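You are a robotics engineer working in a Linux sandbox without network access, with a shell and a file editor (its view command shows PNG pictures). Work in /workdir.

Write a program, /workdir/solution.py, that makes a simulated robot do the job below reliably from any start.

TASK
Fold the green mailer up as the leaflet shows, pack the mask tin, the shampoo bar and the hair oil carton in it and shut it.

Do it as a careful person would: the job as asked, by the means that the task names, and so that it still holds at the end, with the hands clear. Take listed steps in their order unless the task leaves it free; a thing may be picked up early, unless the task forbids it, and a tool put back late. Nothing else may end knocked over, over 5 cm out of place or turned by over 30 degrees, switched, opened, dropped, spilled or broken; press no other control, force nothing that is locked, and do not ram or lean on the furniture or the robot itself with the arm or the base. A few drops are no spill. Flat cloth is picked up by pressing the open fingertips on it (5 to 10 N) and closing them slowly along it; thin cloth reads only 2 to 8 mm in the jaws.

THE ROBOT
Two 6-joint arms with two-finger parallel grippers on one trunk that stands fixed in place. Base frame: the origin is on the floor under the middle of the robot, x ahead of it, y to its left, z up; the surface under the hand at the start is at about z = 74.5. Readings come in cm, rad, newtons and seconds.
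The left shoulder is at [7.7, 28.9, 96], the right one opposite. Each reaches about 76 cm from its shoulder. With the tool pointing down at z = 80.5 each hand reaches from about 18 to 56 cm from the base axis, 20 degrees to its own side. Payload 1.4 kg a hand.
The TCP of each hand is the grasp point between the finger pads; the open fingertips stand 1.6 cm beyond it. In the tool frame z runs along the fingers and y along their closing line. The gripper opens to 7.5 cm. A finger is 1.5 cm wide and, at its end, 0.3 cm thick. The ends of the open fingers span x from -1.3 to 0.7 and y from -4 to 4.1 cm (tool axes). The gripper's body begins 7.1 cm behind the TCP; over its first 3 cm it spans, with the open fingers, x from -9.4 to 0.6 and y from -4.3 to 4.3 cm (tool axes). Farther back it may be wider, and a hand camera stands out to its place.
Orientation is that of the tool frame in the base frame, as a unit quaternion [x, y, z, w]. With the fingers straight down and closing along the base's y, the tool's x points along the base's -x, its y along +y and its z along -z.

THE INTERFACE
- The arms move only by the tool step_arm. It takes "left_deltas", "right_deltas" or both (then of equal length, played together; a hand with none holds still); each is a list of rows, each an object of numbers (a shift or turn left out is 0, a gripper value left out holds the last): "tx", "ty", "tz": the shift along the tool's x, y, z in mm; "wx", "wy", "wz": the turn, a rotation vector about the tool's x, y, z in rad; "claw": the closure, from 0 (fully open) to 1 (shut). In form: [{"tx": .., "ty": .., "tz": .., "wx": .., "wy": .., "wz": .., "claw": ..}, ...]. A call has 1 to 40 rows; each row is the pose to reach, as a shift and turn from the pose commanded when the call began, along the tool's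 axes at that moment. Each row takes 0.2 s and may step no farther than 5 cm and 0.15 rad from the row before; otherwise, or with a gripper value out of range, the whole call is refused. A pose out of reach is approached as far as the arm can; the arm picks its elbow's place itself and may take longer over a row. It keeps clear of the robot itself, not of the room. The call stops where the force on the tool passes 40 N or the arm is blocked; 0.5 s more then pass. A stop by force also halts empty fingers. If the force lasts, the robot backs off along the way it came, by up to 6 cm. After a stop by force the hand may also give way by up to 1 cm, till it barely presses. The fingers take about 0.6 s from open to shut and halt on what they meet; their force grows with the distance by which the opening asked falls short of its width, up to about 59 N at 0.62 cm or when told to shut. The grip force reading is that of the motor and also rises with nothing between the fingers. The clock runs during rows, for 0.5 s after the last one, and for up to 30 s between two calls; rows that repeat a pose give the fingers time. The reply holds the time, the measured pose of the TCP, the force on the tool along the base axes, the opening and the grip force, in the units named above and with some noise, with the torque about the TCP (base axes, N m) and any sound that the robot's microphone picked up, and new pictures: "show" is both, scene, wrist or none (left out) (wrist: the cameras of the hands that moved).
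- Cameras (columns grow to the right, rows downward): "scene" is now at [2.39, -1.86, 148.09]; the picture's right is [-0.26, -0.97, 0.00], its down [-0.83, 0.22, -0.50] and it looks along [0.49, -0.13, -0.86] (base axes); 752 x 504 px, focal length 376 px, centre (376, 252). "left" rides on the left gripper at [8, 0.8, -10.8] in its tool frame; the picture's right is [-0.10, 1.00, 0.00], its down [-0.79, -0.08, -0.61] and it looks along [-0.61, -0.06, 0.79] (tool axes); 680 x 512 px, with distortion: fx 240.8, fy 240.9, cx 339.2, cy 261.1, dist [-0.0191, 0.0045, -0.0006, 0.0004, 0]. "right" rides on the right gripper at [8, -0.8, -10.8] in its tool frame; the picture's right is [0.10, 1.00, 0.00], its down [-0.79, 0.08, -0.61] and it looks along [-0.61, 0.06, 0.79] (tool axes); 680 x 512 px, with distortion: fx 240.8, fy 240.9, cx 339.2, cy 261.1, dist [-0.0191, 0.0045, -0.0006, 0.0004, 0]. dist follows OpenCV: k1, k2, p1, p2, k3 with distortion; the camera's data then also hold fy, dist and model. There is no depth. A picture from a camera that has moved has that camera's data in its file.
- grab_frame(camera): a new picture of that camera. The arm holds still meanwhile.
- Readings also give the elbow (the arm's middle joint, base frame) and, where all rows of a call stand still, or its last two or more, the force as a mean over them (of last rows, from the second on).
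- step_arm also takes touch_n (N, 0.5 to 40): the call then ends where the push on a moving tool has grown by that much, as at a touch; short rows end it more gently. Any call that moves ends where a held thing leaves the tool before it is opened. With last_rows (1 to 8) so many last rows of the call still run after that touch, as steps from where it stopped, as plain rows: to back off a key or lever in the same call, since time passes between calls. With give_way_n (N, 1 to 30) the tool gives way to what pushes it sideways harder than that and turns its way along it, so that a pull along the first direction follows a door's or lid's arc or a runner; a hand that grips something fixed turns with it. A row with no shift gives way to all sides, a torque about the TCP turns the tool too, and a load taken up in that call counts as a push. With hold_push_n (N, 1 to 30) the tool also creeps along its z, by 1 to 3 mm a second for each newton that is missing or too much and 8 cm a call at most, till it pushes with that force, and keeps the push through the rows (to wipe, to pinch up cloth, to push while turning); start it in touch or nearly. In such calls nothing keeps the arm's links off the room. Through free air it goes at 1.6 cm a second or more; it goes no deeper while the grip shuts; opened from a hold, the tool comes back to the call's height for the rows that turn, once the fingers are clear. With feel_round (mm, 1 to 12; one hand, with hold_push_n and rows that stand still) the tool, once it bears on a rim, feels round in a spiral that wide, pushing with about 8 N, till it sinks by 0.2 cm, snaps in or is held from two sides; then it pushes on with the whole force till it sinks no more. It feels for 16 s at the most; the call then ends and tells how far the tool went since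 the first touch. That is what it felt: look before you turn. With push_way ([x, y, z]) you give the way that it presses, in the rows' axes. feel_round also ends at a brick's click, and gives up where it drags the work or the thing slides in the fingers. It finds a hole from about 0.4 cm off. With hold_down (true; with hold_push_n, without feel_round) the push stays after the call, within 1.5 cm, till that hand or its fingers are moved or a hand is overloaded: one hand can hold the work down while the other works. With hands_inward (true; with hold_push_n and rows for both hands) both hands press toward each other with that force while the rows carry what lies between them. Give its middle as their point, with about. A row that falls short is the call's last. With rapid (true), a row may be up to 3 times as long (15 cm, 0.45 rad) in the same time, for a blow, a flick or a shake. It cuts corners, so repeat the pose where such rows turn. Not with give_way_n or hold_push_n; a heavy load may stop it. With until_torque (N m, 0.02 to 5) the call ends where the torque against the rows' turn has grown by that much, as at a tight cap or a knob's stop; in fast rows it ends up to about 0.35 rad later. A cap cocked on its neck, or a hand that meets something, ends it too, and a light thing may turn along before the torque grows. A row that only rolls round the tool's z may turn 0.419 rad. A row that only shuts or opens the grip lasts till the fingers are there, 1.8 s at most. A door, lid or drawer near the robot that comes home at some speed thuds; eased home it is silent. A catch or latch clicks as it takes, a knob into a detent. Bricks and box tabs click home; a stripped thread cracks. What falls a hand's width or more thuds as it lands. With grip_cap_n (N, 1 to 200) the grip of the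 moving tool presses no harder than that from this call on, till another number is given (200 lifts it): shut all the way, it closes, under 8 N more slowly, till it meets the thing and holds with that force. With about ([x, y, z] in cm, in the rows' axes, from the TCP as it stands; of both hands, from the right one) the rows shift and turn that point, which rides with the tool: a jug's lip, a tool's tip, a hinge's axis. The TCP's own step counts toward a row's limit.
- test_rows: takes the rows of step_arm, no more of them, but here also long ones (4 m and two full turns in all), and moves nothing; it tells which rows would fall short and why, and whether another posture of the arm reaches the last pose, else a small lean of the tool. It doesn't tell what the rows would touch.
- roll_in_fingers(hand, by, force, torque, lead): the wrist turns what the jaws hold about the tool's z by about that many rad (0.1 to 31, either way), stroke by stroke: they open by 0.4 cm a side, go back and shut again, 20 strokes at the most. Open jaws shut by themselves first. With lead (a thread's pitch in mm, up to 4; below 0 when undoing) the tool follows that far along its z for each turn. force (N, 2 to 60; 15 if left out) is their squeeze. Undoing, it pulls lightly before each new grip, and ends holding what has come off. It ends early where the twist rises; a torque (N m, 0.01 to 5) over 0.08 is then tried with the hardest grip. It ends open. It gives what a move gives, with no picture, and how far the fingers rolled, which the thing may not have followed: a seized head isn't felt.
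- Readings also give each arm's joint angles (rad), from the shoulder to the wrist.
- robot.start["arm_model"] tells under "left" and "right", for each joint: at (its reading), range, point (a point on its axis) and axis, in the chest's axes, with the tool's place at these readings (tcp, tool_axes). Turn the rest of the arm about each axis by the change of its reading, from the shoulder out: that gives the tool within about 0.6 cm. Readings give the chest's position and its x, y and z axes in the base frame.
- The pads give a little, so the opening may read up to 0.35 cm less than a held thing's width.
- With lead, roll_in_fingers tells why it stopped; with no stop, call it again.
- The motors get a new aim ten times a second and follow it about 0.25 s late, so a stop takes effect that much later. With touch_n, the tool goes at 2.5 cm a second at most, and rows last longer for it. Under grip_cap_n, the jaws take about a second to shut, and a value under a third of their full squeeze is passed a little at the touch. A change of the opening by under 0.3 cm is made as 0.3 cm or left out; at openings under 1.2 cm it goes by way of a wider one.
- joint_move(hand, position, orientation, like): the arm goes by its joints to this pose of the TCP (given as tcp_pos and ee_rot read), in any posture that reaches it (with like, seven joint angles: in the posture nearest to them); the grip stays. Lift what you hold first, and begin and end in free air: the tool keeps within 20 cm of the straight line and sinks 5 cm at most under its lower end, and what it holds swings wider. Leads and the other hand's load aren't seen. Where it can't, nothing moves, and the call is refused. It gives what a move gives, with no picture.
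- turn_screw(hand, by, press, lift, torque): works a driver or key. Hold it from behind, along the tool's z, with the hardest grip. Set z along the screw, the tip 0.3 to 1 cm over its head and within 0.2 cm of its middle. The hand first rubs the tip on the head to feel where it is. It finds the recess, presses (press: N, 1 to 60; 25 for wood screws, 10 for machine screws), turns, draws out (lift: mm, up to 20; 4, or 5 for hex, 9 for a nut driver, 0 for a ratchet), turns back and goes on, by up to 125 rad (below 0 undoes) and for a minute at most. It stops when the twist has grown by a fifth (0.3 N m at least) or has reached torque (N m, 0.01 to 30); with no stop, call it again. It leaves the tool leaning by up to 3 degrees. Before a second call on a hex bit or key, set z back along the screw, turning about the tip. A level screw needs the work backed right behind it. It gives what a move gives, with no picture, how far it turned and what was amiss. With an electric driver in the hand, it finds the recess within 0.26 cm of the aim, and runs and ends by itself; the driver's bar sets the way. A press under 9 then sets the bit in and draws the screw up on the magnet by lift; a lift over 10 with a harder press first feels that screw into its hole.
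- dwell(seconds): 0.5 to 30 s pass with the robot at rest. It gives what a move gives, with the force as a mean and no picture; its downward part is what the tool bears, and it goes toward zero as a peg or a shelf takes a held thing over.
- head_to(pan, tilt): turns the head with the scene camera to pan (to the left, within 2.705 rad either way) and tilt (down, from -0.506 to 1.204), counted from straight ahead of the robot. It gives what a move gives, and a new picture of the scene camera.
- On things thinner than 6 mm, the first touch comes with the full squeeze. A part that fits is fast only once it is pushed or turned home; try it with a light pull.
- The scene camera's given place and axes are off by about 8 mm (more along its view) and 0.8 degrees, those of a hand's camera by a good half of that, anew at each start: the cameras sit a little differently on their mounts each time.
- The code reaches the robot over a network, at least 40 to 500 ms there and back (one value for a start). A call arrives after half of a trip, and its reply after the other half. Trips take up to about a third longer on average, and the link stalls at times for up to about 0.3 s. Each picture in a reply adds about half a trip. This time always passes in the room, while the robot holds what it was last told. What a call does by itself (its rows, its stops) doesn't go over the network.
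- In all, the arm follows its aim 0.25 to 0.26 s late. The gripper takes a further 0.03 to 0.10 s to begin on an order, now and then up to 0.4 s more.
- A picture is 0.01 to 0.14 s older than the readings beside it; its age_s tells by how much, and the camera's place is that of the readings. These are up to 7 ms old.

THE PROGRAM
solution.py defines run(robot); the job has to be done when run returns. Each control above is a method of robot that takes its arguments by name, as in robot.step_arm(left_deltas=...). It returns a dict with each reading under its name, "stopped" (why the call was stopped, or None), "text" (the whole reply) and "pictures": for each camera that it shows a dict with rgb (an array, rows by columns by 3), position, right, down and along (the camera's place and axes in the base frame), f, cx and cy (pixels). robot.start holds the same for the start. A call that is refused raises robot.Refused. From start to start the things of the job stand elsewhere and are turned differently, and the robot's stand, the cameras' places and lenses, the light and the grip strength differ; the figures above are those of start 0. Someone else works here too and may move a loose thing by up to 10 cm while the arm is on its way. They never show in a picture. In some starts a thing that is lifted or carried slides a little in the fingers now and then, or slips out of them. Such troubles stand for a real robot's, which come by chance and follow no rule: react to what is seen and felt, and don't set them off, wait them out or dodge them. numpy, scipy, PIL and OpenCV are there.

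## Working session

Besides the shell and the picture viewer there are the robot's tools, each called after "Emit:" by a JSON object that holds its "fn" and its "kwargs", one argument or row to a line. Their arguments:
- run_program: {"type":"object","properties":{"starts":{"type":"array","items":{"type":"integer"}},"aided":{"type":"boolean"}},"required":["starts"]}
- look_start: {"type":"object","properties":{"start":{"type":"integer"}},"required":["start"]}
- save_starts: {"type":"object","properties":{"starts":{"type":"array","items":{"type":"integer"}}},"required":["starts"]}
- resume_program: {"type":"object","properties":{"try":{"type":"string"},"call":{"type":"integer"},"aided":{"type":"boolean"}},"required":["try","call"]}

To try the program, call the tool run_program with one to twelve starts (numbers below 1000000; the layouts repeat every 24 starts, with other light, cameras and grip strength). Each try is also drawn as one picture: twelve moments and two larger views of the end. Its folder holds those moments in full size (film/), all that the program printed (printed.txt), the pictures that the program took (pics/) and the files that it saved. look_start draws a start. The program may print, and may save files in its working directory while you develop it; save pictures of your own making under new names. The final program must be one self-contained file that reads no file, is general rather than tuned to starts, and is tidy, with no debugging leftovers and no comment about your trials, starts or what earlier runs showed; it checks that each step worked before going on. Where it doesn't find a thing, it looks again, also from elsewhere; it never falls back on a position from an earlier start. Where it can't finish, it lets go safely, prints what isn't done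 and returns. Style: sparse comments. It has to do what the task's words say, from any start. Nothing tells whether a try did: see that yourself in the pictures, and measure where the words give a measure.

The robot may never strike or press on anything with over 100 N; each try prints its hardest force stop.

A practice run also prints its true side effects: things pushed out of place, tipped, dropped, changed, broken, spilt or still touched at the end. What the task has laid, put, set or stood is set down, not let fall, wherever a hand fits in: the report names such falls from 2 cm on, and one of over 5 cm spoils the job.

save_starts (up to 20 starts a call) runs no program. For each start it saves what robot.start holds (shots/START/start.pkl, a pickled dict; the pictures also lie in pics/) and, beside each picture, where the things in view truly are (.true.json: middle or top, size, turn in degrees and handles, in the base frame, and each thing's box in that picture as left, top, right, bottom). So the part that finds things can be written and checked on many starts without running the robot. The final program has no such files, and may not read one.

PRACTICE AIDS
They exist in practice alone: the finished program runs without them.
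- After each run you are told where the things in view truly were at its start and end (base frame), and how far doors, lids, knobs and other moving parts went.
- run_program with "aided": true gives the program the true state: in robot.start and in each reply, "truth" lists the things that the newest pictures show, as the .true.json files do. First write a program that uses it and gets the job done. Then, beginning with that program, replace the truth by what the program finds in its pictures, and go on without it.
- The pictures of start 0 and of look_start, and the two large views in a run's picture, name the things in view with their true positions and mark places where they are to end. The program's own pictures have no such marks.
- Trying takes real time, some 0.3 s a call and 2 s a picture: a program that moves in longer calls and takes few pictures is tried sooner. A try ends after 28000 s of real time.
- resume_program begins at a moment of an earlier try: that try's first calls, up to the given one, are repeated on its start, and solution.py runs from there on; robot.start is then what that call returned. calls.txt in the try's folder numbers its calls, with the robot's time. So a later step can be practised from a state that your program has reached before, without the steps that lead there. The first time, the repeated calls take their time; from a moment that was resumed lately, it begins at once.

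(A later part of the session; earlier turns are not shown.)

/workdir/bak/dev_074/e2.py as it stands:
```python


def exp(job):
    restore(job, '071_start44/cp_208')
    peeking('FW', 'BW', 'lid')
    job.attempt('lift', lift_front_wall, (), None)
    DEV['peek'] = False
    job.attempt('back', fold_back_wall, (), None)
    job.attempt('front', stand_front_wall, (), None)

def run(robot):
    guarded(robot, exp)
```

```bash
cd /workdir && ls dev && wc -l dev/[a-w]_*.py && cat dev/b_watch.py
```

```text
a_base.py
b_mailer.py
b_view.py
b_watch.py
c_arms.py
d_calib.py
e1.py
e2.py
e_arrange.py
f_fold.py
g_items.py
h_lid.py
j_job.py
lib.py
mont.py
off.py
recs.py
sub.py
x_dev.py
   214 dev/a_base.py
    98 dev/b_mailer.py
   186 dev/b_view.py
   184 dev/b_watch.py
   333 dev/c_arms.py
   110 dev/d_calib.py
    93 dev/e_arrange.py
   345 dev/f_fold.py
   255 dev/g_items.py
    78 dev/h_lid.py
   155 dev/j_job.py
  2051 total


# ---------------------------------------------------------------- seeing the mailer at any stage

def flat_labels():
    labels = np.full((480, 430), 255, np.uint8)
    for k, panel in enumerate(PANELS.values()):
        cv2.fillPoly(labels, [np.int32((panel[3][:, 1::-1] + (13, 24)) * 160)], k, shift=4)
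    return labels


def turns_with(name, crease):
    return name is not None and (name == crease or turns_with(PANELS[name][0], crease))


LABELS = flat_labels()
CARRIED = np.array([[turns_with(name, crease) for crease in PANELS] for name in PANELS])
RIMS = [along_outline(panel[3], 0.7) for panel in PANELS.values()]
RIM, RIM_WAY = (np.vstack(part) for part in zip(*RIMS))
RIM_PANEL = np.repeat(np.arange(len(PANELS)), [len(points) for points, _ in RIMS])


def placed_rims(box):
    """Each panel's frame in the base frame, and the points along all the outlines with the ways that they run."""
    frames = box.frames()
    F = box.M @ np.array([frames[name] for name in PANELS])
    R = F[RIM_PANEL, :3, :3]
    return F, (R @ RIM[..., None])[..., 0] + F[RIM_PANEL, :3, 3], (R @ RIM_WAY[..., None])[..., 0]


def first_panels(F, eye, targets):
    """The panel that each line of sight meets first (-1 for none), and at what share of the way to its target."""
    origin, d = (eye - F[:, None, :3, 3]) @ F[:, :3, :3], (targets - eye) @ F[:, :3, :3]
    t = -origin[..., 2] / (d[..., 2] + 1e-12)
    i, j = (np.clip((origin[..., k] + t * d[..., k] + low) * 10 + 0.5, 0, LABELS.shape[k] - 1).astype(int) for k, low in enumerate((24, 13)))
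    t[(LABELS[i, j] != np.arange(len(F))[:, None]) | (t < 0)] = np.inf
    return np.where(np.isinf(t.min(0)), -1, t.argmin(0)), t.min(0)


class Edges:
    """The mailer's edges that a view should show, and the evidence for each at offsets across it."""

    def __init__(self, view, rims, reach):
        (F, P, way), eye = rims, view.T[:3, 3]
        distance, normal = np.linalg.norm(P - eye, axis=1, keepdims=True), F[RIM_PANEL, :3, 2]
        facing = np.sign(((eye - P) * normal).sum(1, keepdims=True))
        out = facing * np.cross(way, eye - P)
        out *= np.maximum(0.3, 2 * distance / view.f[0]) / np.linalg.norm(out, axis=1, keepdims=True)
        (own, _), (beyond, share) = first_panels(F, eye, P - out), first_panels(F, eye, P + out)
        behind, alike = (share - 1) * distance[:, 0], np.abs((F[beyond, :3, 2] * normal).sum(1)) > 0.9
        P = P + HALF_BOARD * facing * normal
        uv = view.project(P)
        along = view.project(P + 0.05 * way) - uv
        scale = np.linalg.norm(along, axis=1) / 0.05
        keep = ((own == RIM_PANEL) & (behind > np.where(alike, 1.5, -0.8)) & (scale > 1.5) & ((P - eye) @ view.T[:3, 2] > 4)
                & (uv > 8).all(1) & (uv < np.array(view.rgb.shape[1::-1]) - 8).all(1))
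        keep[keep] = ~view.blocked[tuple(np.int32(uv[keep]).T[::-1])]
        self.P, self.uv, self.panel, self.outline = P[keep], uv[keep], RIM_PANEL[keep], beyond[keep] < 0
        self.length, along = np.minimum(scale[keep] / 6, 1.5), along[keep] / (0.05 * scale[keep, None])
        self.across = along[:, ::-1] * [-1, 1] * facing[keep]
        self.offsets = np.arange(-reach, reach + 1.0)
        spots = np.float32(self.uv[:, None] + np.arange(-reach - 4, reach + 5)[:, None] * self.across[:, None])
        strips = np.zeros(spots.shape[:2] + (4,), np.float32)
        for k in (-2, 0, 2) if keep.any() else ():
            strips += cv2.remap(view.features, spots + np.float32(k * along[:, None]), None, cv2.INTER_LINEAR) / 3
        inner, outer, step = strips[:, :-8], strips[:, 8:], strips[:, 3:-5] - strips[:, 5:-3]
        green = inner[..., 0] > 0.05
        rim = step[..., 1] / (inner[..., 1].clip(0) / 6 + 4) * (outer[..., 0] < 0.04)
        fold = np.linalg.norm(step[..., 2:], axis=-1) / 0.16 * ((outer[..., 0] > 0.02) | (outer[..., 0] < -0.03))
        self.evidence = green * np.where(self.outline[:, None], rim.clip(0), fold)

    def hits(self):
        """The likeliest offset of each edge, and how far it is to be trusted."""
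        e, i = self.evidence, np.arange(len(self.P))
        peaks = np.minimum(e[:, 1:-1], 2) * ((e[:, 1:-1] >= e[:, :-2]) & (e[:, 1:-1] >= e[:, 2:]))
        k = (peaks * (1 - 0.6 * np.abs(self.offsets[1:-1]) / self.offsets[-1])).argmax(1) + 1
        a, b, c = e[i, k - 1], e[i, k], e[i, k + 1]
        return self.offsets[k] + np.clip(0.5 * (a - c) / (a - 2 * b + c - 1e-9), -0.5, 0.5), np.clip(2 * peaks[i, k - 1] - 1, 0, 1)


def arm_shadow(view, arms):
    """The pixels that the arms may cover."""
    mask = np.zeros(view.rgb.shape[:2], np.uint8)
    for hand, (T, width) in arms.items():
        a, b, radius = capsules(hand, T, width)
        P = apply(inv(view.T), np.linspace(a, b, 16))
        size = (radius + 0.3) * view.f[0] / np.maximum(P[..., 2], 1)
        seen = P[..., 2] > radius + 2
        for spot, r in zip(np.int32(view.pixels(P)[seen]).tolist(), np.int32(size[seen]).tolist()):
            cv2.circle(mask, spot, r, 1, -1)
    return mask > 0


class Sighting:
    """Pictures of one moment, to which the mailer's pose and angles are fitted."""

    def __init__(self, views, arms):
        self.views, self.votes = views, []
        for view in views:
            view.blocked = arm_shadow(view, arms)
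            votes = np.interp(view.features[..., 0], [-0.04, -0.02, 0.03, 0.06], [-1, -0.4, -0.4, 1]) * ~view.blocked
            self.votes.append(cv2.resize(np.float32(votes), None, fx=0.5, fy=0.5, interpolation=cv2.INTER_AREA))

    def overlap(self, points):
        """How much more green than anything else lies within the silhouettes of the outlines."""
        total, ends = 0, np.flatnonzero(np.diff(RIM_PANEL)) + 1
        for view, votes in zip(self.views, self.votes):
            mask = np.zeros(votes.shape, np.uint8)
            for outline in np.split(np.int32(view.project(points) * 2 - 1), ends):
                cv2.fillPoly(mask, [outline], 1, shift=2)
            total += cv2.mean(votes, mask)[0] * cv2.countNonZero(mask)
        return total / 40

    def support(self, box):
        """For each panel, the length of the edges that should show and of those that do."""
        rims, out = placed_rims(box), np.zeros((2, len(PANELS)))
        for view in self.views:
            edges = Edges(view, rims, 2)
            shown = np.clip(2 * edges.evidence.max(1, initial=0) - 1, 0, 1)
            out += [np.bincount(edges.panel, edges.length * w, len(PANELS)) for w in (1, shown)]
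        return out

    def score(self, box):
        due, shown = self.support(box).sum(1)
        return shown - 0.6 * due + self.overlap(placed_rims(box)[1])

    def refine(self, box, reaches=(9, 6, 4, 3)):
        """The nearby state that brings the mailer's edges onto those in the pictures."""
        start, n = box, len(PANELS)
        spread = np.r_[1, 1, 4, [box.play(name) for name in PANELS], [0.8] * (2 * len(self.views))]
        x = np.zeros(len(spread))
        for reach in reaches:
            rims, rows = placed_rims(box), []
            F = rims[0]
            hinges = np.array([apply(T, PANELS[name][1]) for T, name in zip(F, PANELS)])
            axes = np.array([T[:3, :3] @ np.cross(PANELS[name][2], EZ) for T, name in zip(F, PANELS)])
            for k, view in enumerate(self.views):
                edges = Edges(view, rims, reach)
                P, (offset, trust) = edges.P, edges.hits()
                slope = np.stack([((view.project(P + 0.01 * e) - edges.uv) * edges.across).sum(1) / 0.01 for e in np.eye(3)], 1)
                J = np.zeros((len(P), len(x)))
                J[:, :2], J[:, 2] = slope[:, :2], np.radians(np.cross(P - box.M[:3, 3], slope)[:, 2])
                J[:, 3:3 + n] = np.radians((np.cross(P[:, None] - hinges, slope[:, None]) * axes).sum(-1)) * CARRIED[edges.panel]
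                J[:, 3 + n + 2 * k:5 + n + 2 * k] = edges.across
                rows.append((J, offset + J[:, :3 + n] @ x[:3 + n], trust * edges.length * np.where(edges.outline, 1, 0.5)))
            J, wanted, trust = (np.concatenate(part) for part in zip(*rows))
            for _ in range(4):
                w = 0.3 * trust / (1 + ((J @ x - wanted) / (reach / 3)) ** 2)
                x = np.linalg.solve(J.T @ (J * w[:, None]) + np.diag(spread ** -2), J.T @ (w * wanted))
            box = Mailer(lying(*(start.M[:2, 3] + x[:2]), heading(start.M) + x[2]), {name: start.angle[name] + d for name, d in zip(PANELS, x[3:])})
        return box

    def search_place(self, box, turns):
        """The place within some 14 cm, and so many steps of turn, at which the mailer's silhouettes hold the most green."""
        points, best = apply(inv(box.M), placed_rims(box)[1]), np.r_[box.M[:2, 3], heading(box.M)]
        for step, counts in (3.5, (4, 4, turns)), (1.4, (2, 2, 3)), (0.6, (2, 2, 2)):
            grid = best + np.array(list(product(*(range(-c, c + 1) for c in counts)))) * step * [1, 1, 4]
            best = max(grid, key=lambda place: self.overlap(apply(lying(*place), points)))
        return Mailer(lying(*best), box.angle)

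    def search_angle(self, box, name, doubtful):
        """The best of all angles at one crease, unless nothing speaks against the present one."""
        options = [box.folded({name: a}) for a in np.arange(0, 112, 3 if name in ('back', 'lid') else 5)]
        if doubtful or max(self.overlap(placed_rims(option)[1]) for option in options) > self.overlap(placed_rims(box)[1]) + 4:
            return max(options, key=self.score)

    def share(self, box):
        """The share of the mailer's edges that the pictures bear out."""
        due, shown = self.support(box).sum(1)
        return shown / max(due, 30)

    def fit(self, expected):
        box = max(map(self.refine, expected.restings()), key=self.score)
        if self.share(box) < 0.45:
            box = max([box] + [self.refine(self.search_place(expected, turns)) for turns in (1, 13)], key=self.score)
        for _ in range(6):
            due, shown = self.support(box)
            options = [self.search_angle(box, name, shown[k] < 0.65 * due[k] - 2) for k, name in enumerate(PANELS) if k and box.play(name) > 0.5]
            options += [self.search_place(box, 1)] if shown.sum() < 0.75 * due.sum() else []
            best = max(map(self.refine, filter(None, options)), key=self.score, default=box)
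            if self.score(best) < self.score(box) + 5:
                break
            box = self.refine(best)
        return box
```

```bash
cd /workdir && cat dev/h_lid.py dev/j_job.py
```

```text
# ---------------------------------------------------------------- the lid

def wing_finger(box, s, a, force=0.0, off=0.0):
    """The leading finger on a wing, while the other one passes behind the lid, which gives way to the push."""
    z = -(EY * cosd(66) + s * EX * sind(66))
    R = box.frames()['lid'][:3, :3] @ tool(np.zeros(3), z, -s * np.cross(EZ, z))[:3, :3]
    radius, width = np.interp(a, [90, 150], [4.2, 3.4]), np.interp(a, [95, 110, 140, 160], [6.2, 5.4, 2.6, 1.2])
    give = np.interp(a, [0, 20, 50, 100], [0, 13, 13, 0]) * (force > 0)
    stage = box.folded({('wing', s): a, 'lid': box.angle['lid'] + give})
    return touching(stage, ('wing', s), ((8.7 + radius) * s, 17.6), R, force, off, width, np.sign(R[:, 1] @ box.normal('lid')))


def fold_wing(rig, box, s, top=160):
    hand, name = end_hand(s), ('wing', s)
    box = observe(rig, hold_front_wall(rig, box, -s, 88))
    start = box.angle[name]
    rig.travel(hand, wing_finger(box, s, start, off=1.5), box)
    rig.go(hand, *[wing_finger(box, s, a, np.interp(a, [0, 20, 100, 140], [1, 3, 3, 0])) for a in np.linspace(start, top, 16)], step=1)
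    rig.wait(6)
    rig.go(hand, *[wing_finger(box, s, a) for a in np.linspace(top, 75, 6)], wing_finger(box, s, 75, off=1.5), step=1.2)
    return release_front_wall(rig, box.folded({name: 92}), -s, 88)


def on_tuck(box, width=0.0, back=0.0, slant=50):
    z = -(EY * cosd(slant) + EX * sind(slant))
    return Aim(box.M @ box.frames()['tuck'] @ tool(np.array([3.5, 26.3, 0]) - back * z, z, np.cross(EZ, z)), width)


def fold_tuck(rig, box, top=104):
    """Pinches the tuck flap and rolls it forward about its crease, the lid leaning back to make room."""
    def grip(a, width=0.0, back=0.0):
        return on_tuck(box.folded({'tuck': a, 'lid': box.angle['lid'] - np.interp(a, [30, 100], [6, 24]) * min(a / 30, 1)}), width, back)
    box = observe(rig, hold_front_wall(rig, box, -1, 88))
    start = box.angle['tuck']
    rig.travel('right', grip(start, 3.5, 6.5), box)
    rig.go('right', grip(start, 3.5), grip(start), step=1.2)
    rig.go('right', *map(grip, np.linspace(start, top, 12)), step=1.2)
    rig.wait(6)
    rig.go('right', *map(grip, np.linspace(top, 68, 5)), on_tuck(box.folded({'tuck': 68, 'lid': -6})), step=1.2)
    rig.go('right', *[on_tuck(box.folded({'tuck': 64, 'lid': -4}), 3.5, back) for back in (0, 7)], step=1.2)
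    return release_front_wall(rig, box.folded({'tuck': 58}), -1, 88)


def astride_lid(box, lid, tuck, lean, push, spare=0.0, width=None):
    """The front fingertip on the tuck flap and the rear one on the lid or `spare` off it; with a width, only the rear one."""
    stage = box.folded({'lid': lid, 'tuck': tuck})
    R = rot(EX, lean) @ rot(EY, 32) @ np.column_stack([EX, -EY, -EZ])
    corner, normal = np.array([0.5, 0, TIP]), stage.normal('lid')
    front, rear = stage.point('tuck', 0.5, 26.9, -HALF_BOARD), stage.point('lid', 0.5, 19.3, -HALF_BOARD)
    if width is None:
        width = np.clip((front - rear) @ normal / (R[:, 1] @ normal) + spare, 0, 7.5)
        tip, point = front, corner + width / 2 * EY
    else:
        tip, point = rear, corner - width / 2 * EY
    return Aim(box.M @ pose(tip - R @ point, R), width, (0, 0, -push), corner)


def close_lid(rig, box):
    """Takes lid and tuck flap between the fingers, lowers them until the flap is behind the front wall, and presses the lid home."""
    hand, lid, tuck = 'right', box.angle['lid'], box.angle['tuck']

    def stage(lid, tuck, push, spare=0.0):
        return astride_lid(box, lid, tuck, np.interp(lid, [0, 8, 12, 35, 55, 67], [10, 6, 8, 18, 30, 36]), push, spare)
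    first = stage(lid, tuck, 0, 1.5)
    rig.travel(hand, raised(first, 2), box)
    confirm(rig, hand, box)
    rig.go(hand, first, step=1)
    creep = np.interp(lid, [20, 55], [3, 0])
    rig.follow(hand, stage(lid + creep, max(tuck, 80), 2.5, 0.8), stage(lid + 2 * creep, 100, 4.5, 0.2), stage(max(lid + 2 * creep, 12), 122, 5),
               *[stage(a, 122, 3.5) for a in (35, 55) if a > lid + 8], stage(67, 120, 3), step=1.2)
    rig.follow(hand, astride_lid(box, 70, 0, 10, 3, width=4.4), astride_lid(box, 73, 0, -5, 3, width=6.2), step=2.5)
    for force in (5, 12):
        rig.go(hand, astride_lid(box, 90, 0, -5, force, width=6.2), step=0.6)
    rig.wait(6)
    lift_off(rig, hand, 10)
    return box.folded({'lid': 90, 'tuck': 90})


# ---------------------------------------------------------------- the job

EAR_SET = 76


class Job:
    """The steps in the leaflet's order, each tried until the cameras show that it has worked."""

    def __init__(self, robot):
        self.rig, self.box = Rig(robot), None
        self.things = self.rig.things = new_things()

    def get_ready(self):
        rig = self.rig
        rig.move(4, **{hand: [aside(hand)] for hand in HANDS})
        for pan, tilt in (0, 1.05), (0, 1.05), (0, 0.95), (0.25, 1), (-0.25, 1):
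            rig.note(rig.robot.head_to(pan=pan, tilt=tilt))
            M = calibrate(rig)
            if M is not None:
                self.box, rig.table = Mailer(M), Table(rig.look('scene'), M)
                return
        raise Trouble('the flat mailer is not to be seen')

    def find_things(self, things):
        """Looks for the things from where the hands are, and then from elsewhere."""
        rig, table, views = self.rig, self.rig.table, []
        low, high = np.array([table.front, table.right]) + 4, np.array([table.back + 6, min(table.left, 60)]) - 4
        for station in (None, overhead, aside, lookout):
            if station:
                rig.park(self.box, station=station)
            views += [rig.look(camera) for camera in ('scene',) + HANDS]
            found = [(thing, locate(thing, views, (low + high) / 2, (high - low) / 2)) for thing in things]
            for thing, T in found:
                thing.T = thing.T if T is None else T
                thing.T = shifted(T, 0.3 * EZ) if T is not None and in_mailer(self.box, thing) else thing.T
            things = [thing for thing, T in found if T is None]
            if not things:
                return
        raise Trouble(f'the {things[0].name} is not to be seen')

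    def let_go(self):
        """Sets down what is carried, takes the load off both hands, opens them a little and draws them back."""
        rig = self.rig
        with suppress(Trouble):
            rig.set_load_down()
        busy = [arm for arm in rig.arm.values() if not near(arm.aim.T, lookout(arm.hand).T, 1, 5)]
        for arm in busy:
            with suppress(Trouble):
                rig.go(arm.hand, Aim(arm.at(), min(7.5, arm.width() + 1.5)), grip=200)
        for arm in busy:
            T, other = arm.aim.T, rig.arm[OTHER[arm.hand]].parts()
            for way in (-8 * T[:3, 2], -4 * T[:3, 2] + 4 * EZ, 6 * EZ, 4 * SIDE[arm.hand] * EY):
                aim = Aim(shifted(T, way))
                parts = capsules(arm.hand, aim.T, arm.aim.width)
                if arm.room(aim) > 0.02 and rig.wall_gap(parts) > 0 and arm_gap(parts, other) > min(2, arm_gap(arm.parts(), other)):
                    with suppress(Trouble):
                        rig.go(arm.hand, aim, step=1.2)
                    break

    def look(self):
        """Parks the hands and finds the mailer, from elsewhere if need be."""
        for station in (lookout, overhead, aside):
            try:
                self.rig.park(self.box, station=station)
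                self.box = observe(self.rig, self.box)
                return
            except Trouble:
                self.let_go()
        raise Trouble('the mailer is not to be seen')

    def attempt(self, what, step, args, check):
        """Tries a step once, and then takes a fresh look with the hands clear."""
        failed = False
        try:
            self.box = step(self.rig, self.box, *args) or self.box
        except Trouble as trouble:
            print(f'Trying to {what}: {trouble}.')
            failed = True
            self.let_go()
            with suppress(Moved):
                self.box = observe(self.rig, self.box)
        self.look()
        if check:
            check(failed)

    def until(self, what, done, step, *args, tries=4, place=None, check=None):
        """Repeats a step, with the mailer in its place, until it is done."""
        for _ in range(tries):
            if done():
                return
            if place is not None and not near(self.box.M, place, 2.2, 5):
                self.bring(place)
            self.attempt(what, step, args, check)
        if not done():
            raise Trouble(f'it was not possible to {what}')

    def bring(self, place):
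        self.until('bring the mailer to its place', lambda: near(self.box.M, place, 1.6, 3.5), move_mailer, place, tries=9)

    def folded(self, least, *names):
        return lambda: all(self.box.angle[name] > least for name in names)

    def clear_table(self):
        for _ in range(2):
            self.find_things(self.things)
            areas = swept_areas(self.box.M, self.rig.table)
            for thing in sorted(self.things, key=lambda thing: -abs(thing.T[1, 3])):
                self.until(f'set the {thing.name} aside', lambda: distance_from(areas, apply(thing.T, thing.outline())).min() > 1,
                           set_aside, thing, areas, tries=6, check=lambda failed: failed and self.find_things([thing]))

    def fold_tray(self):
        until, folded, (across, facing) = self.until, self.folded, work_places(self.rig.table)
        until('lift the front wall', lambda: folded(28, 'front')() or folded(25, 'back')(), lift_front_wall, tries=10, place=across)
        until('fold the back wall up', lambda: folded(62, 'back')() or folded(50, 'front', 'back')(), fold_back_wall, place=across)
        until('fold the front wall up', folded(50, 'front'), stand_front_wall)
        for s in (-1, 1):
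            until('fold the ears in', folded(EAR_SET, ('back ear', s), ('front ear', s)), fold_ears, s, place=facing)
        for s in (-1, 1):
            until('roll a side wall in', lambda: self.box.locked(s), fold_side, s, place=facing)

    def pack(self):
        def in_place(thing):
            x, y, _ = apply(inv(self.box.M @ thing.slot), thing.T[:3, 3])
            return abs(x) < 2.6 and abs(y) < 1.6

        def check(failed):
            view = self.rig.look('scene')
            lost = [other for other in self.things if (in_mailer(self.box, other) and not seen_inside(other, view)) or (failed and other is thing)]
            if lost:
                self.find_things(lost)
        for thing in self.things:
            self.until(f'pack the {thing.name}', lambda: in_place(thing), pack, thing, tries=6, place=work_places(self.rig.table)[1], check=check)

    def shut(self):
        until, folded, facing = self.until, self.folded, work_places(self.rig.table)[1]
        for s in (1, -1):
            until('fold a wing of the lid in', folded(87, ('wing', s)), fold_wing, s, place=facing)
        until('fold the tuck flap in', folded(45, 'tuck'), fold_tuck, place=facing)
        until('shut the lid', folded(86, 'lid'), close_lid, place=facing)


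def run(robot):
    job = Job(robot)
    steps = [('find the mailer', job.get_ready), ('clear the table', job.clear_table), ('fold the mailer up', job.fold_tray),
             ('pack the things', job.pack), ('shut the mailer', job.shut)]
    for k, (_, step) in enumerate(steps):
        try:
            step()
        except Exception as trouble:
            job.let_go()
            print(f'Stopped: {trouble}. Not done: ' + ', '.join(what for what, _ in steps[k:]) + '.')
            return
    print('The mailer is folded, packed and shut.')
```

```bash
cd /workdir && cat dev/c_arms.py; cat dev/e2.py; cat mk.sh mkfinal.sh
```

```text
# ---------------------------------------------------------------- moving

def tool(tip, z, x, finger=0.0):
    """The tool pose with fingers along z and camera toward x that puts a fingertip (at y = finger) on a point."""
    z = unit(z)
    x = unit(x - z * np.dot(x, z))
    R = np.column_stack([x, np.cross(z, x), z])
    return pose(tip - R @ [0, finger, TIP], R)


def lever(hand, q, point):
    """Joint torques (N m) for each newton of a force at a point given in tool axes."""
    T, p, axes = chain(hand, q)
    return np.cross(axes, apply(T, point) - p) / 100


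class Aim:
    """A true tool pose, with the opening and the force that the tool is to exert at a point of its own."""

    def __init__(self, T, width=None, push=(0, 0, 0), point=(0, 0, TIP)):
        self.T, self.width, self.push, self.point = T, width, np.array(push, float), np.array(point, float)

    def toward(self, other, s):
        width = self.width if other.width is None else self.width + s * (other.width - self.width)
        return Aim(blend(self.T, other.T, s), width, self.push + s * (other.push - self.push), other.point if other.push.any() else self.point)

    def but(self, **changes):
        return Aim(**{**vars(self), **changes})


def aside(hand):
    return Aim(pose([30, 34 * SIDE[hand], 95], DOWN), 7.5)


def overhead(hand):
    return Aim(tool(np.array([49, 35 * SIDE[hand], 96]), EX * sind(20) - EZ * cosd(20), -EX), 7.5)


def lookout(hand):
    """A place out of the head camera's way from which the hand's camera sees the mailer past its fingers."""
    s = SIDE[hand]
    way = np.array([cosd(62), -s * sind(62), 0])
    return Aim(tool(np.array([33, 24 * s, 100]), way * sind(40) - EZ * cosd(40), -way))


class Arm:
    """One arm: what was asked of it, and the soft joints between an order and the true pose."""

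    def __init__(self, hand, reply):
        self.hand, self.cal, self.reply = hand, Calibration(hand), reply
        self.sent = read_pose(reply, hand)
        self.slack, self.trim = np.zeros(6), np.zeros(6)
        self.aim = Aim(self.at(), 7.5)

    def read(self):
        return joints(self.hand, read_pose(self.reply, self.hand))[0]

    def strain(self):
        return STIFFNESS * (self.read() - joints(self.hand, self.sent)[0] + self.slack + self.trim)

    def true_joints(self):
        q = self.read()
        return q + self.cal.slip(weight_torques(self.hand, q) + self.strain(), self.slack)

    def at(self):
        return self.cal.stand() @ chain(self.hand, self.true_joints())[0]

    def solve(self, T):
        return joints(self.hand, inv(self.cal.stand()) @ T)

    def width(self):
        return self.reply[self.hand + '_width']

    def parts(self):
        return capsules(self.hand, self.aim.T, self.aim.width)

    def exerts(self):
        weigh = 1 / (STIFFNESS * FRICTION)
        return np.linalg.lstsq(lever(self.hand, self.read(), self.aim.point) * weigh[:, None], -self.strain() * weigh, rcond=None)[0]

    def motors(self, aim):
        q, room = self.solve(aim.T)
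        load = -lever(self.hand, q, aim.point) @ aim.push
        return q - self.cal.slip(weight_torques(self.hand, q) + load, self.slack) - load / STIFFNESS, room

    def room(self, aim):
        q, room = self.motors(aim)
        return min(room, joints(self.hand, chain(self.hand, q)[0])[1])

    def within_reach(self, aim):
        """The aim itself or, at the edge of the reach, one that is turned a little about its point."""
        spot, turn = apply(aim.T, aim.point), np.zeros(3)

        def turned(turn):
            return aim.but(T=pose(spot) @ small(np.r_[0, 0, 0, turn]) @ pose(-spot) @ aim.T)
        while (room := self.room(turned(turn))) < 0.01:
            slope = np.array([self.room(turned(turn + e)) - room for e in np.eye(3)])
            turn += slope * min((0.016 - room) / (slope @ slope + 1e-12), 2 / (np.linalg.norm(slope) + 1e-9))
            if not 0.1 < np.linalg.norm(turn) < 14:
                raise Trouble(f'a place is out of the {self.hand} arm\'s reach')
        return turned(turn)

    def legs(self, aims, step):
        """How many rows it takes to each of the aims from the one before."""
        counts, last = [], self.aim
        for aim in aims:
            d, a = gap(*(chain(self.hand, self.motors(x)[0])[0] for x in (last, aim)))
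            squeeze = 0 if aim.width is None else abs(aim.width - last.width)
            counts.append(int(np.ceil(max(d / step, a / min(6.5, 4 * step), squeeze / (2 * step), 1))))
            last = last.toward(aim, 1)
        return counts

    def way(self, aims, step, counts=None):
        rows = [self.aim]
        for aim, n in zip(aims, self.legs(aims, step) if counts is None else counts):
            rows += [rows[-1].toward(aim, (k + 1) / n) for k in range(n)]
        return rows[1:]

    def rows(self, aims):
        """The rows of one call that lead through the aims."""
        start, before, out = inv(self.sent), self.solve(self.aim.T)[0], []
        for self.aim in aims:
            q = self.solve(self.aim.T)[0]
            self.slack = np.clip(self.slack + 2 * (q - before), -FRICTION, FRICTION)
            self.trim = self.trim * np.exp(-np.abs(q - before).max() / 0.3)
            self.sent, before = chain(self.hand, self.motors(self.aim)[0] + self.slack + self.trim)[0], q
            D = start @ self.sent
            values = np.r_[D[:3, 3] * 10, rotvec(D[:3, :3]), np.clip(1 - self.aim.width / 7.5, 0, 1)]
            out.append(dict(zip(('tx', 'ty', 'tz', 'wx', 'wy', 'wz', 'claw'), values.tolist())))
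        return out


class Rig:
    """The robot, moved and read in true base coordinates."""

    def __init__(self, robot):
        self.robot, self.arm = robot, {h: Arm(h, robot.start) for h in HANDS}
        self.scene_seat, self.gains, self.clicks = np.eye(4), {}, 0
        self.table, self.things, self.load = None, [], None
        self.note(robot.start)

    def note(self, reply):
        self.reply = self.arm['left'].reply = self.arm['right'].reply = reply
        self.clicks += str(reply.get('heard')).count('click')

    def look(self, camera):
        picture = self.robot.grab_frame(camera=camera)['pictures'][camera]
        if camera not in self.gains:
            self.gains[camera] = View(picture).balance()
        view = View(picture, self.gains[camera])
        if camera == 'scene':
            view.T = view.given @ self.scene_seat
        else:
            arm = self.arm[camera]
            view.read, view.slack = read_pose(self.reply, camera), arm.slack
            view.T = arm.at() @ inv(view.read) @ view.given @ arm.cal.seat()
        return view

    def clear(self, hand, aims, floor=-np.inf):
        """Whether a way is within reach and keeps off the other arm, the robot's top plate and a floor level."""
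        arm, rest = self.arm[hand], self.arm[OTHER[hand]].parts()
        for row in arm.way(aims, 4):
            parts = capsules(hand, row.T, row.width)
            if arm.room(row) < 0.02 or arm_gap(parts, rest) < 1.5 or slab_gap(parts) < 2 or lowest(parts) < floor:
                return False
        return True

    def wall_gap(self, parts):
        return min(slab_gap(parts) - 0.5, self.table.room(np.array(parts[:2]), parts[2]) - 1 if self.table else np.inf)

    def obstacles(self, box, but=None):
        return np.vstack([box.cloud(), self.table.leaflet] + [thing.cloud() for thing in self.things if thing is not but and thing.T is not None])

    def route(self, hand, goal, points):
        """Aims that lead to a goal around the given points, the other arm, the table and the walls; or None."""
        arm, rest = self.arm[hand], self.arm[OTHER[hand]].parts()
        width = max(arm.aim.width, arm.width())
        stand, rng, nearest = arm.cal.stand(), np.random.default_rng(0), cKDTree(points)

        def gaps(q):
            T = stand @ chain(hand, q)[0]
            parts, load = capsules(hand, T, width), apply(T, [[0, 0, TIP]] if self.load is None else self.load)
            floor = min(load[:, 2].min(), lowest(parts) + 0.3) - TABLE
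            things = min(point_gaps(T, width, parts, points).min(), nearest.query(load)[0].min())
            return T, np.array([things, floor, self.wall_gap(parts), arm_gap(parts, rest), 40 * arm.solve(T)[1] - 2])
        ends = [arm.solve(T)[0] for T in (arm.aim.T, goal.T)]
        funnels = [gaps(q) for q in ends]

        def free(p, q):
            for s in rng.permutation(np.linspace(0, 1, int(np.abs((q - p) * [50, 50, 40, 28, 22, 10]).max() / 1.5) + 3)[1:]):
                T, now = gaps(p + s * (q - p))
                if (now < np.min([np.minimum(at - 0.15 + 0.25 * gap(T, E)[0], 2) for E, at in funnels], axis=0)).any():
                    return False
            return True

        def ends_tree(q):
            T = stand @ chain(hand, q)[0]
            exits = [arm.solve(shifted(T, d))[0] for d in (-7 * T[:3, 2], 7 * EZ, 14 * EZ)]
            return [[q]] + [[q, p] for p in exits if free(q, p)]
        path = ends if free(*ends) else None
        trees = [] if path else [ends_tree(q) for q in ends]
        for k in range(0 if path else 700):
            middle = ends[0] + rng.random() * (ends[1] - ends[0]) + rng.normal(size=6) * min(0.5, 0.15 + k / 400)
            if k > 60 and k % 3:
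                tree = min(trees, key=len)
                middle = tree[rng.integers(len(tree) // 2, len(tree))][-1] + rng.normal(size=6) * rng.uniform(0.02, 0.15)
            links = [min(tree, key=lambda way: np.abs(way[-1] - middle).sum()) for tree in trees]
            reached = [free(way[-1], middle) for way in links]
            if all(reached):
                path = links[0] + [middle] + links[1][::-1]
                break
            for tree, way, joined in zip(trees, links, reached):
                tree += [way + [middle]] * joined
        if not path:
            return None
        for _ in range(40 if len(path) > 2 else 0):
            (i, u), (j, v) = (divmod(s, 1) for s in np.sort(rng.uniform(0, len(path) - 1, 2)))
            p, q = (path[int(n)] + w * (path[int(n) + 1] - path[int(n)]) for n, w in ((i, u), (j, v)))
            if i < j and free(p, q):
                path = path[:int(i) + 1] + [p, q] + path[int(j) + 1:]
        line = np.vstack([np.linspace(p, q, 12)[1:] for p, q in zip(path, path[1:])])
        aims, last = [], arm.aim.T
        for T, ahead in zip(*(stand @ chain(hand, part)[0] for part in (line[:-1], line[1:]))):
            if np.max(np.array(gap(last, ahead)) / [3.5, 6]) > 1:
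                aims.append(Aim(T))
                last = T
        return aims + [goal.but(width=None)]

    def travel(self, hand, goal, box, but=None):
        aim, goal = self.arm[hand].aim, self.arm[hand].within_reach(goal)
        if goal.width is not None and goal.width < aim.width:
            self.go(hand, aim.but(width=goal.width), step=4, grip=200)
        points = self.obstacles(box, but)
        way = self.route(hand, goal, points) or self.route(hand, goal, points[gripper_gaps(aim.T, aim.width, points) > 2.5])
        if not way:
            raise Trouble(f'there is no free way for the {hand} hand')
        self.go(hand, *way, goal, step=4)

    def park(self, box, *hands, station=lookout):
        for hand in hands or sorted(HANDS, key=lambda h: -self.arm[h].aim.T[2, 3]):
            if not near(self.arm[hand].aim.T, station(hand).T, 0.5, 2):
                self.travel(hand, station(hand), box)

    def send(self, ways, grip):
        before = {hand: dict(vars(self.arm[hand])) for hand in ways}
        rows = {hand + '_deltas': self.arm[hand].rows(way) for hand, way in ways.items()}
        try:
            self.note(self.robot.step_arm(**rows, **({'grip_cap_n': grip} if grip else {})))
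        except self.robot.Refused as refusal:
            for hand, state in before.items():
                vars(self.arm[hand]).update(state)
            raise Trouble(str(refusal)) from None

    def move(self, step=2.5, grip=None, **aims):
        """Takes one arm through its aims, or both in step."""
        counts = np.max([self.arm[h].legs(way, step) for h, way in aims.items()], axis=0)
        ways = {h: list(map(self.arm[h].within_reach, self.arm[h].way(way, step, counts))) for h, way in aims.items()}
        ways = {h: self.arm[h].way(way, 4) for h, way in ways.items()}
        while ways:
            count, start = min(40, max(map(len, ways.values()))), {h: self.arm[h].aim for h in HANDS}
            self.send({h: (way + way[-1:] * count)[:count] for h, way in ways.items()}, grip)
            why = self.reply['stopped'] or 'out of reach' * ('out of reach' in self.reply['text'])
            if not why:
                ways = {h: way[count:] for h, way in ways.items() if way[count:]}
                continue
            for arm in self.arm.values():
                arm.sent = read_pose(self.reply, arm.hand)
                arm.aim = Aim(arm.at(), arm.aim.width)
            if 'left the tool' not in why or self.load is not None:
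                raise Trouble(why)
            done = int(re.search(r'row (\d+)', why)[1]) - 1
            left = {h: ways[h][min(done, len(ways[h]) - 1):] if h in ways else [start[h]] for h in HANDS}
            ways = {h: self.arm[h].way(way[:1], step) + way[1:] for h, way in left.items()}

    def go(self, hand, *aims, step=2.5, grip=None):
        self.move(step, grip, **{hand: list(aims)})

    def follow(self, hand, *aims, step=0.7, limit=5):
        """Goes through the aims in short calls, each of which pushes harder by what the last one fell short."""
        arm, extra = self.arm[hand], np.zeros(3)
        for aim in arm.way(aims, step):
            self.go(hand, aim.but(push=aim.push + extra))
            J = lever(hand, arm.read(), aim.point)
            short = (apply(aim.T, aim.point) - apply(arm.at(), aim.point)) / 100
            extra = np.clip(extra + 0.5 * np.linalg.solve(J.T @ (J / STIFFNESS[:, None]), short), -limit, limit)

    def set_load_down(self):
        """Lowers a thing that is still in the fingers until it bears on something."""
        load, self.load = self.load, None
        for arm in self.arm.values():
            for _ in range(0 if load is None or arm.aim.width > 0 else 40):
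                if arm.width() < 1 or apply(arm.at(), load)[:, 2].min() < TABLE + 0.2 or arm.exerts()[2] < -4:
                    break
                self.go(arm.hand, Aim(shifted(arm.aim.T, -0.7 * EZ)))

    def wait(self, seconds):
        self.note(self.robot.dwell(seconds=seconds))

    def settle(self, *hands, within=0.08):
        """Works off what the joints' friction has left of the way, in free air."""
        for _ in range(3):
            off = [h for h in hands if np.linalg.norm(apply(self.arm[h].at(), [0, 0, TIP]) - apply(self.arm[h].aim.T, [0, 0, TIP])) > within]
            if not off:
                return
            for h in off:
                arm = self.arm[h]
                miss = np.clip(arm.solve(arm.aim.T)[0] - arm.true_joints(), -0.02, 0.02)
                arm.trim += 0.8 * miss
                arm.slack = np.clip(arm.slack + 2 * miss, -FRICTION, FRICTION)
            self.move(**{h: [self.arm[h].aim] for h in off})


def sighting(rig, cameras=('scene',) + HANDS):
    return Sighting([rig.look(camera) for camera in cameras], {hand: (arm.at(), arm.width()) for hand, arm in rig.arm.items()})


def observe(rig, box):
    """The mailer as all cameras show it, given how it is expected to be."""
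    seen = sighting(rig)
    box = seen.fit(box)
    if seen.share(box) < 0.6:
        raise Moved('the mailer is not as it should be')
    return box


def confirm(rig, hand, box):
    """Makes sure, before a hand touches it, that the mailer is still where it was seen."""
    seen = sighting(rig, [hand])
    now = seen.refine(box)
    if (seen.share(now) < 0.6 or not near(now.M, box.M, 0.6, 2.5)) and not near(observe(rig, box).M, box.M, 0.7, 3):
        raise Moved('the mailer has been moved')

def run(robot):
    def go(job):
        restore(job, '074_start54/cp_536')
        count = [0]
        @wrapped(Rig, 'follow')
        def _(old, self, *a, **k):
            old(self, *a, **k); count[0] += 1
            if count[0] == 1: raise Trouble('test')
        job.shut()
    guarded(robot, go)
#!/bin/sh
cd /workdir; cat dev/[a-w]_*.py dev/x_dev.py dev/$1.py > solution.py
#!/bin/sh
cd /workdir; cat dev/[a-w]_*.py > solution.py
```

```bash
cd /workdir && cat dev/b_mailer.py dev/recs.py; cat runs/083_start54/log.txt | tail -30; ls runs/083_start54
```

```text
# ---------------------------------------------------------------- the mailer
# Its frame: origin in the middle of the base panel's board, x to its right end, y to the lid, z up.

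HALF_BOARD = 0.15


def lying(x, y, yaw, z=0.0):
    return pose([x, y, TABLE + HALF_BOARD + z], rot(EZ, yaw))


def both_halves(half):
    return half + [(-x, y) for x, y in half[::-1]]


def panel_table():
    """For each panel of the flat blank: its parent, a point on its crease, the way out from that, and its outline."""
    table = {
        'base': (None, (0, 5.65), -EY, both_halves([(9.82, -5.65), (9.82, 5.65)])),
        'front': ('base', (0, -5.65), -EY, both_halves([(0.01, -11.05), (0.9, -11.95), (9.5, -11.95), (9.5, -5.65)])),
        'back': ('base', (0, 5.65), EY, both_halves([(9.5, 5.65), (9.5, 11.96)])),
        'lid': ('back', (0, 11.96), EY, both_halves([(8.7, 11.96), (8.7, 22.9)])),
        'tuck': ('lid', (0, 22.9), EY, both_halves([(8.28, 22.9), (8.28, 26.47), (8.11, 27.33), (7.62, 28.06), (6.89, 28.55), (6.03, 28.72)]))}
    ear = [(9.5, 6.0), (14.77, 6.0), (14.77, 10.2), (12.14, 11.68), (9.5, 11.68)]
    for s in (1, -1):
        for name, parent, outline in (
                ('front ear', 'front', [(x, -y) for x, y in ear[::-1]]), ('back ear', 'back', ear),
                ('outer', 'base', [(9.82, -5.82), (16.13, -5.82), (16.13, 5.82), (9.82, 5.82)]),
                ('top', ('outer', s), [(16.13, -5.6), (16.82, -5.4), (16.82, 5.4), (16.13, 5.6)]),
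                ('inner', ('top', s), [(16.82, -5.39), (23, -5.1), (23, 5.1), (16.82, 5.39)]),
                ('wing', 'lid', [(8.7, 12.1), (10, 12.55), (11, 13.11), (12, 13.99), (13, 15.18), (14.14, 16.91), (14.14, 20.46), (8.7, 22.39)])):
            table[name, s] = parent, (s * outline[0][0], 0), s * EX, [(s * x, y) for x, y in outline[::s]]
    return {name: (parent, np.r_[spot, 0], out, np.c_[outline, np.zeros(len(outline))]) for name, (parent, spot, out, outline) in table.items()}


def along_outline(outline, spacing):
    """Points along a closed outline, and the way that it runs at each."""
    points, ways = [], []
    for a, b in zip(outline, np.roll(outline, -1, axis=0)):
        n = int(np.ceil(np.linalg.norm(b - a) / spacing))
        points += list(a + (np.arange(n)[:, None] + 0.5) / n * (b - a))
        ways += [unit(b - a)] * n
    return np.array(points), np.array(ways)


def covering(outline):
    grid = np.mgrid[-23:23:1.2, -12:29:1.2].reshape(2, -1).T
    inside = [cv2.pointPolygonTest(outline[:, :2].astype(np.float32), p, False) > 0 for p in grid.tolist()]
    return np.r_[outline, along_outline(outline, 0.6)[0], np.c_[grid, np.zeros(len(grid))][inside]]


PANELS = panel_table()
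COVER = {name: covering(panel[3]) for name, panel in PANELS.items()}


class Mailer:
    """The mailer's pose M and the angle by which each panel is folded against its parent (the base: tipped off the table)."""

    def __init__(self, M, angle=()):
        self.M, self.angle = M, {**dict.fromkeys(PANELS, 0.0), **dict(angle)}

    def folded(self, changes):
        return Mailer(self.M, {**self.angle, **changes})

    def locked(self, s):
        return all(abs(self.angle[name, s] - 90) < 10 for name in ('outer', 'top', 'inner'))

    def restings(self):
        """The ways in which it may have come to rest: on its base or, while the back wall is low, tipped onto its lid."""
        tipped = [self.folded({'base': a, 'back': a}) for a in (6, 12, 18) if self.angle['back'] < 40]
        return [self.folded({'base': 0})] + tipped

    def play(self, name):
        """By how much a crease's angle is likely to differ from what is expected."""
        if name == 'base' and self.angle[name] < 4:
            return 0.02
        if isinstance(name, tuple) and name[0] != 'wing' and self.locked(name[1]):
            return 0.5
        return 0.7 if abs(self.angle[name]) < 4 else 8

    def frames(self):
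        """What takes each panel from the flat blank to where it is, in the mailer's frame."""
        out = {None: np.eye(4)}
        for name, (parent, spot, way, _) in PANELS.items():
            R = rot((way[1], -way[0], 0), self.angle[name])
            out[name] = out[parent] @ pose(spot - R @ spot, R)
        return out

    def point(self, name, x, y, z=0.0):
        return apply(self.frames()[name], (x, y, z))

    def normal(self, name):
        return self.frames()[name][:3, 2]

    def cloud(self, names=PANELS):
        frames = self.frames()
        return np.vstack([apply(self.M @ frames[name], COVER[name]) for name in names])
exec(open('/workdir/dev/lib.py').read())
def short(n): return ''.join(w[0] for w in n.split()[2:]).upper() if n != 'green mailer lid' else 'lid'
NAMES = dict(FW='front', BW='back', lid='lid', TF='tuck')
for c, s in (('L', -1), ('R', 1)):
    NAMES.update({c + 'OW': ('outer', s), c + 'WT': ('top', s), c + 'IW': ('inner', s), c + 'FE': ('front ear', s), c + 'BE': ('back ear', s), c + 'LW': ('wing', s)})
SHORT = {'base': 'tip', **{v: k for k, v in NAMES.items()}}
CREASES = list(PANELS)[1:]
def true_box(d):
    T, prior = d['truth'], Mailer(*d['prior']); m = T.get('green mailer')
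    M = d['G'] @ lying(*m['centre'][:2], m['yaw']) if m else prior.M
    return Mailer(M, {**prior.angle, **{NAMES[short(t['name'])]: t['now'] for t in T.values() if 'now' in t}})
def crop(view, box, size=420, img=None, draw=None):
    uv = view.project(box.cloud()); lo, hi = np.clip(uv.min(0) - 12, 0, 750), np.clip(uv.max(0) + 12, 0, [view.rgb.shape[1], view.rgb.shape[0]])
    k = size / max((hi - lo).max(), 50); A = np.array([[k, 0, -k * lo[0]], [0, k, -k * lo[1]]])
    im = cv2.warpAffine(np.ascontiguousarray(view.rgb[..., ::-1]) if img is None else img, A, (size, size), flags=cv2.INTER_CUBIC)
    for pts, col in draw or []:
        for p in (pts @ A[:, :2].T + A[:, 2]): cv2.circle(im, tuple(np.int32(np.clip(p, -9, 999) * 4)), 4, col, -1, shift=2)
    return im
def rec_views(d, balance=True):
    out = {}
    for c, r in d['views'].items():
        p = dict(rgb=cv2.imdecode(r['png'], 1), position=r['T'][:3, 3], right=r['T'][:3, 0], down=r['T'][:3, 1], along=r['T'][:3, 2], f=r['f'][0], fy=r['f'][1], cx=r['c'][0], cy=r['c'][1], dist=r['dist'])
        out[c] = View(p, View(p).balance() if balance else 1)
    return out
== shut the lid 1322.7 cp 536
TROUBLE test ['close_lid:1889']
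      obs47 q0.78 [41.1 -0. ] 92 POSE ERR 0.2 FW=88 BW=91 lid=89/37 TF=58/76 RFE=90 RBE=90 ROW=89 RWT=90 RIW=90 RLW=91 LFE=90 LBE=90 LOW=90 LWT=90 LIW=90 LLW=100/95
      obs48 q0.83 [41.1 -0.1] 92 POSE ERR 0.2 lid=87/37 TF=58/76 LLW=100/95
FINISHED 1375.5 565
calls.txt
cp_536.pkl
film
film.png
log.txt
moves.txt
pics
printed.txt
rec_047.pkl
rec_048.pkl
solution.py
```

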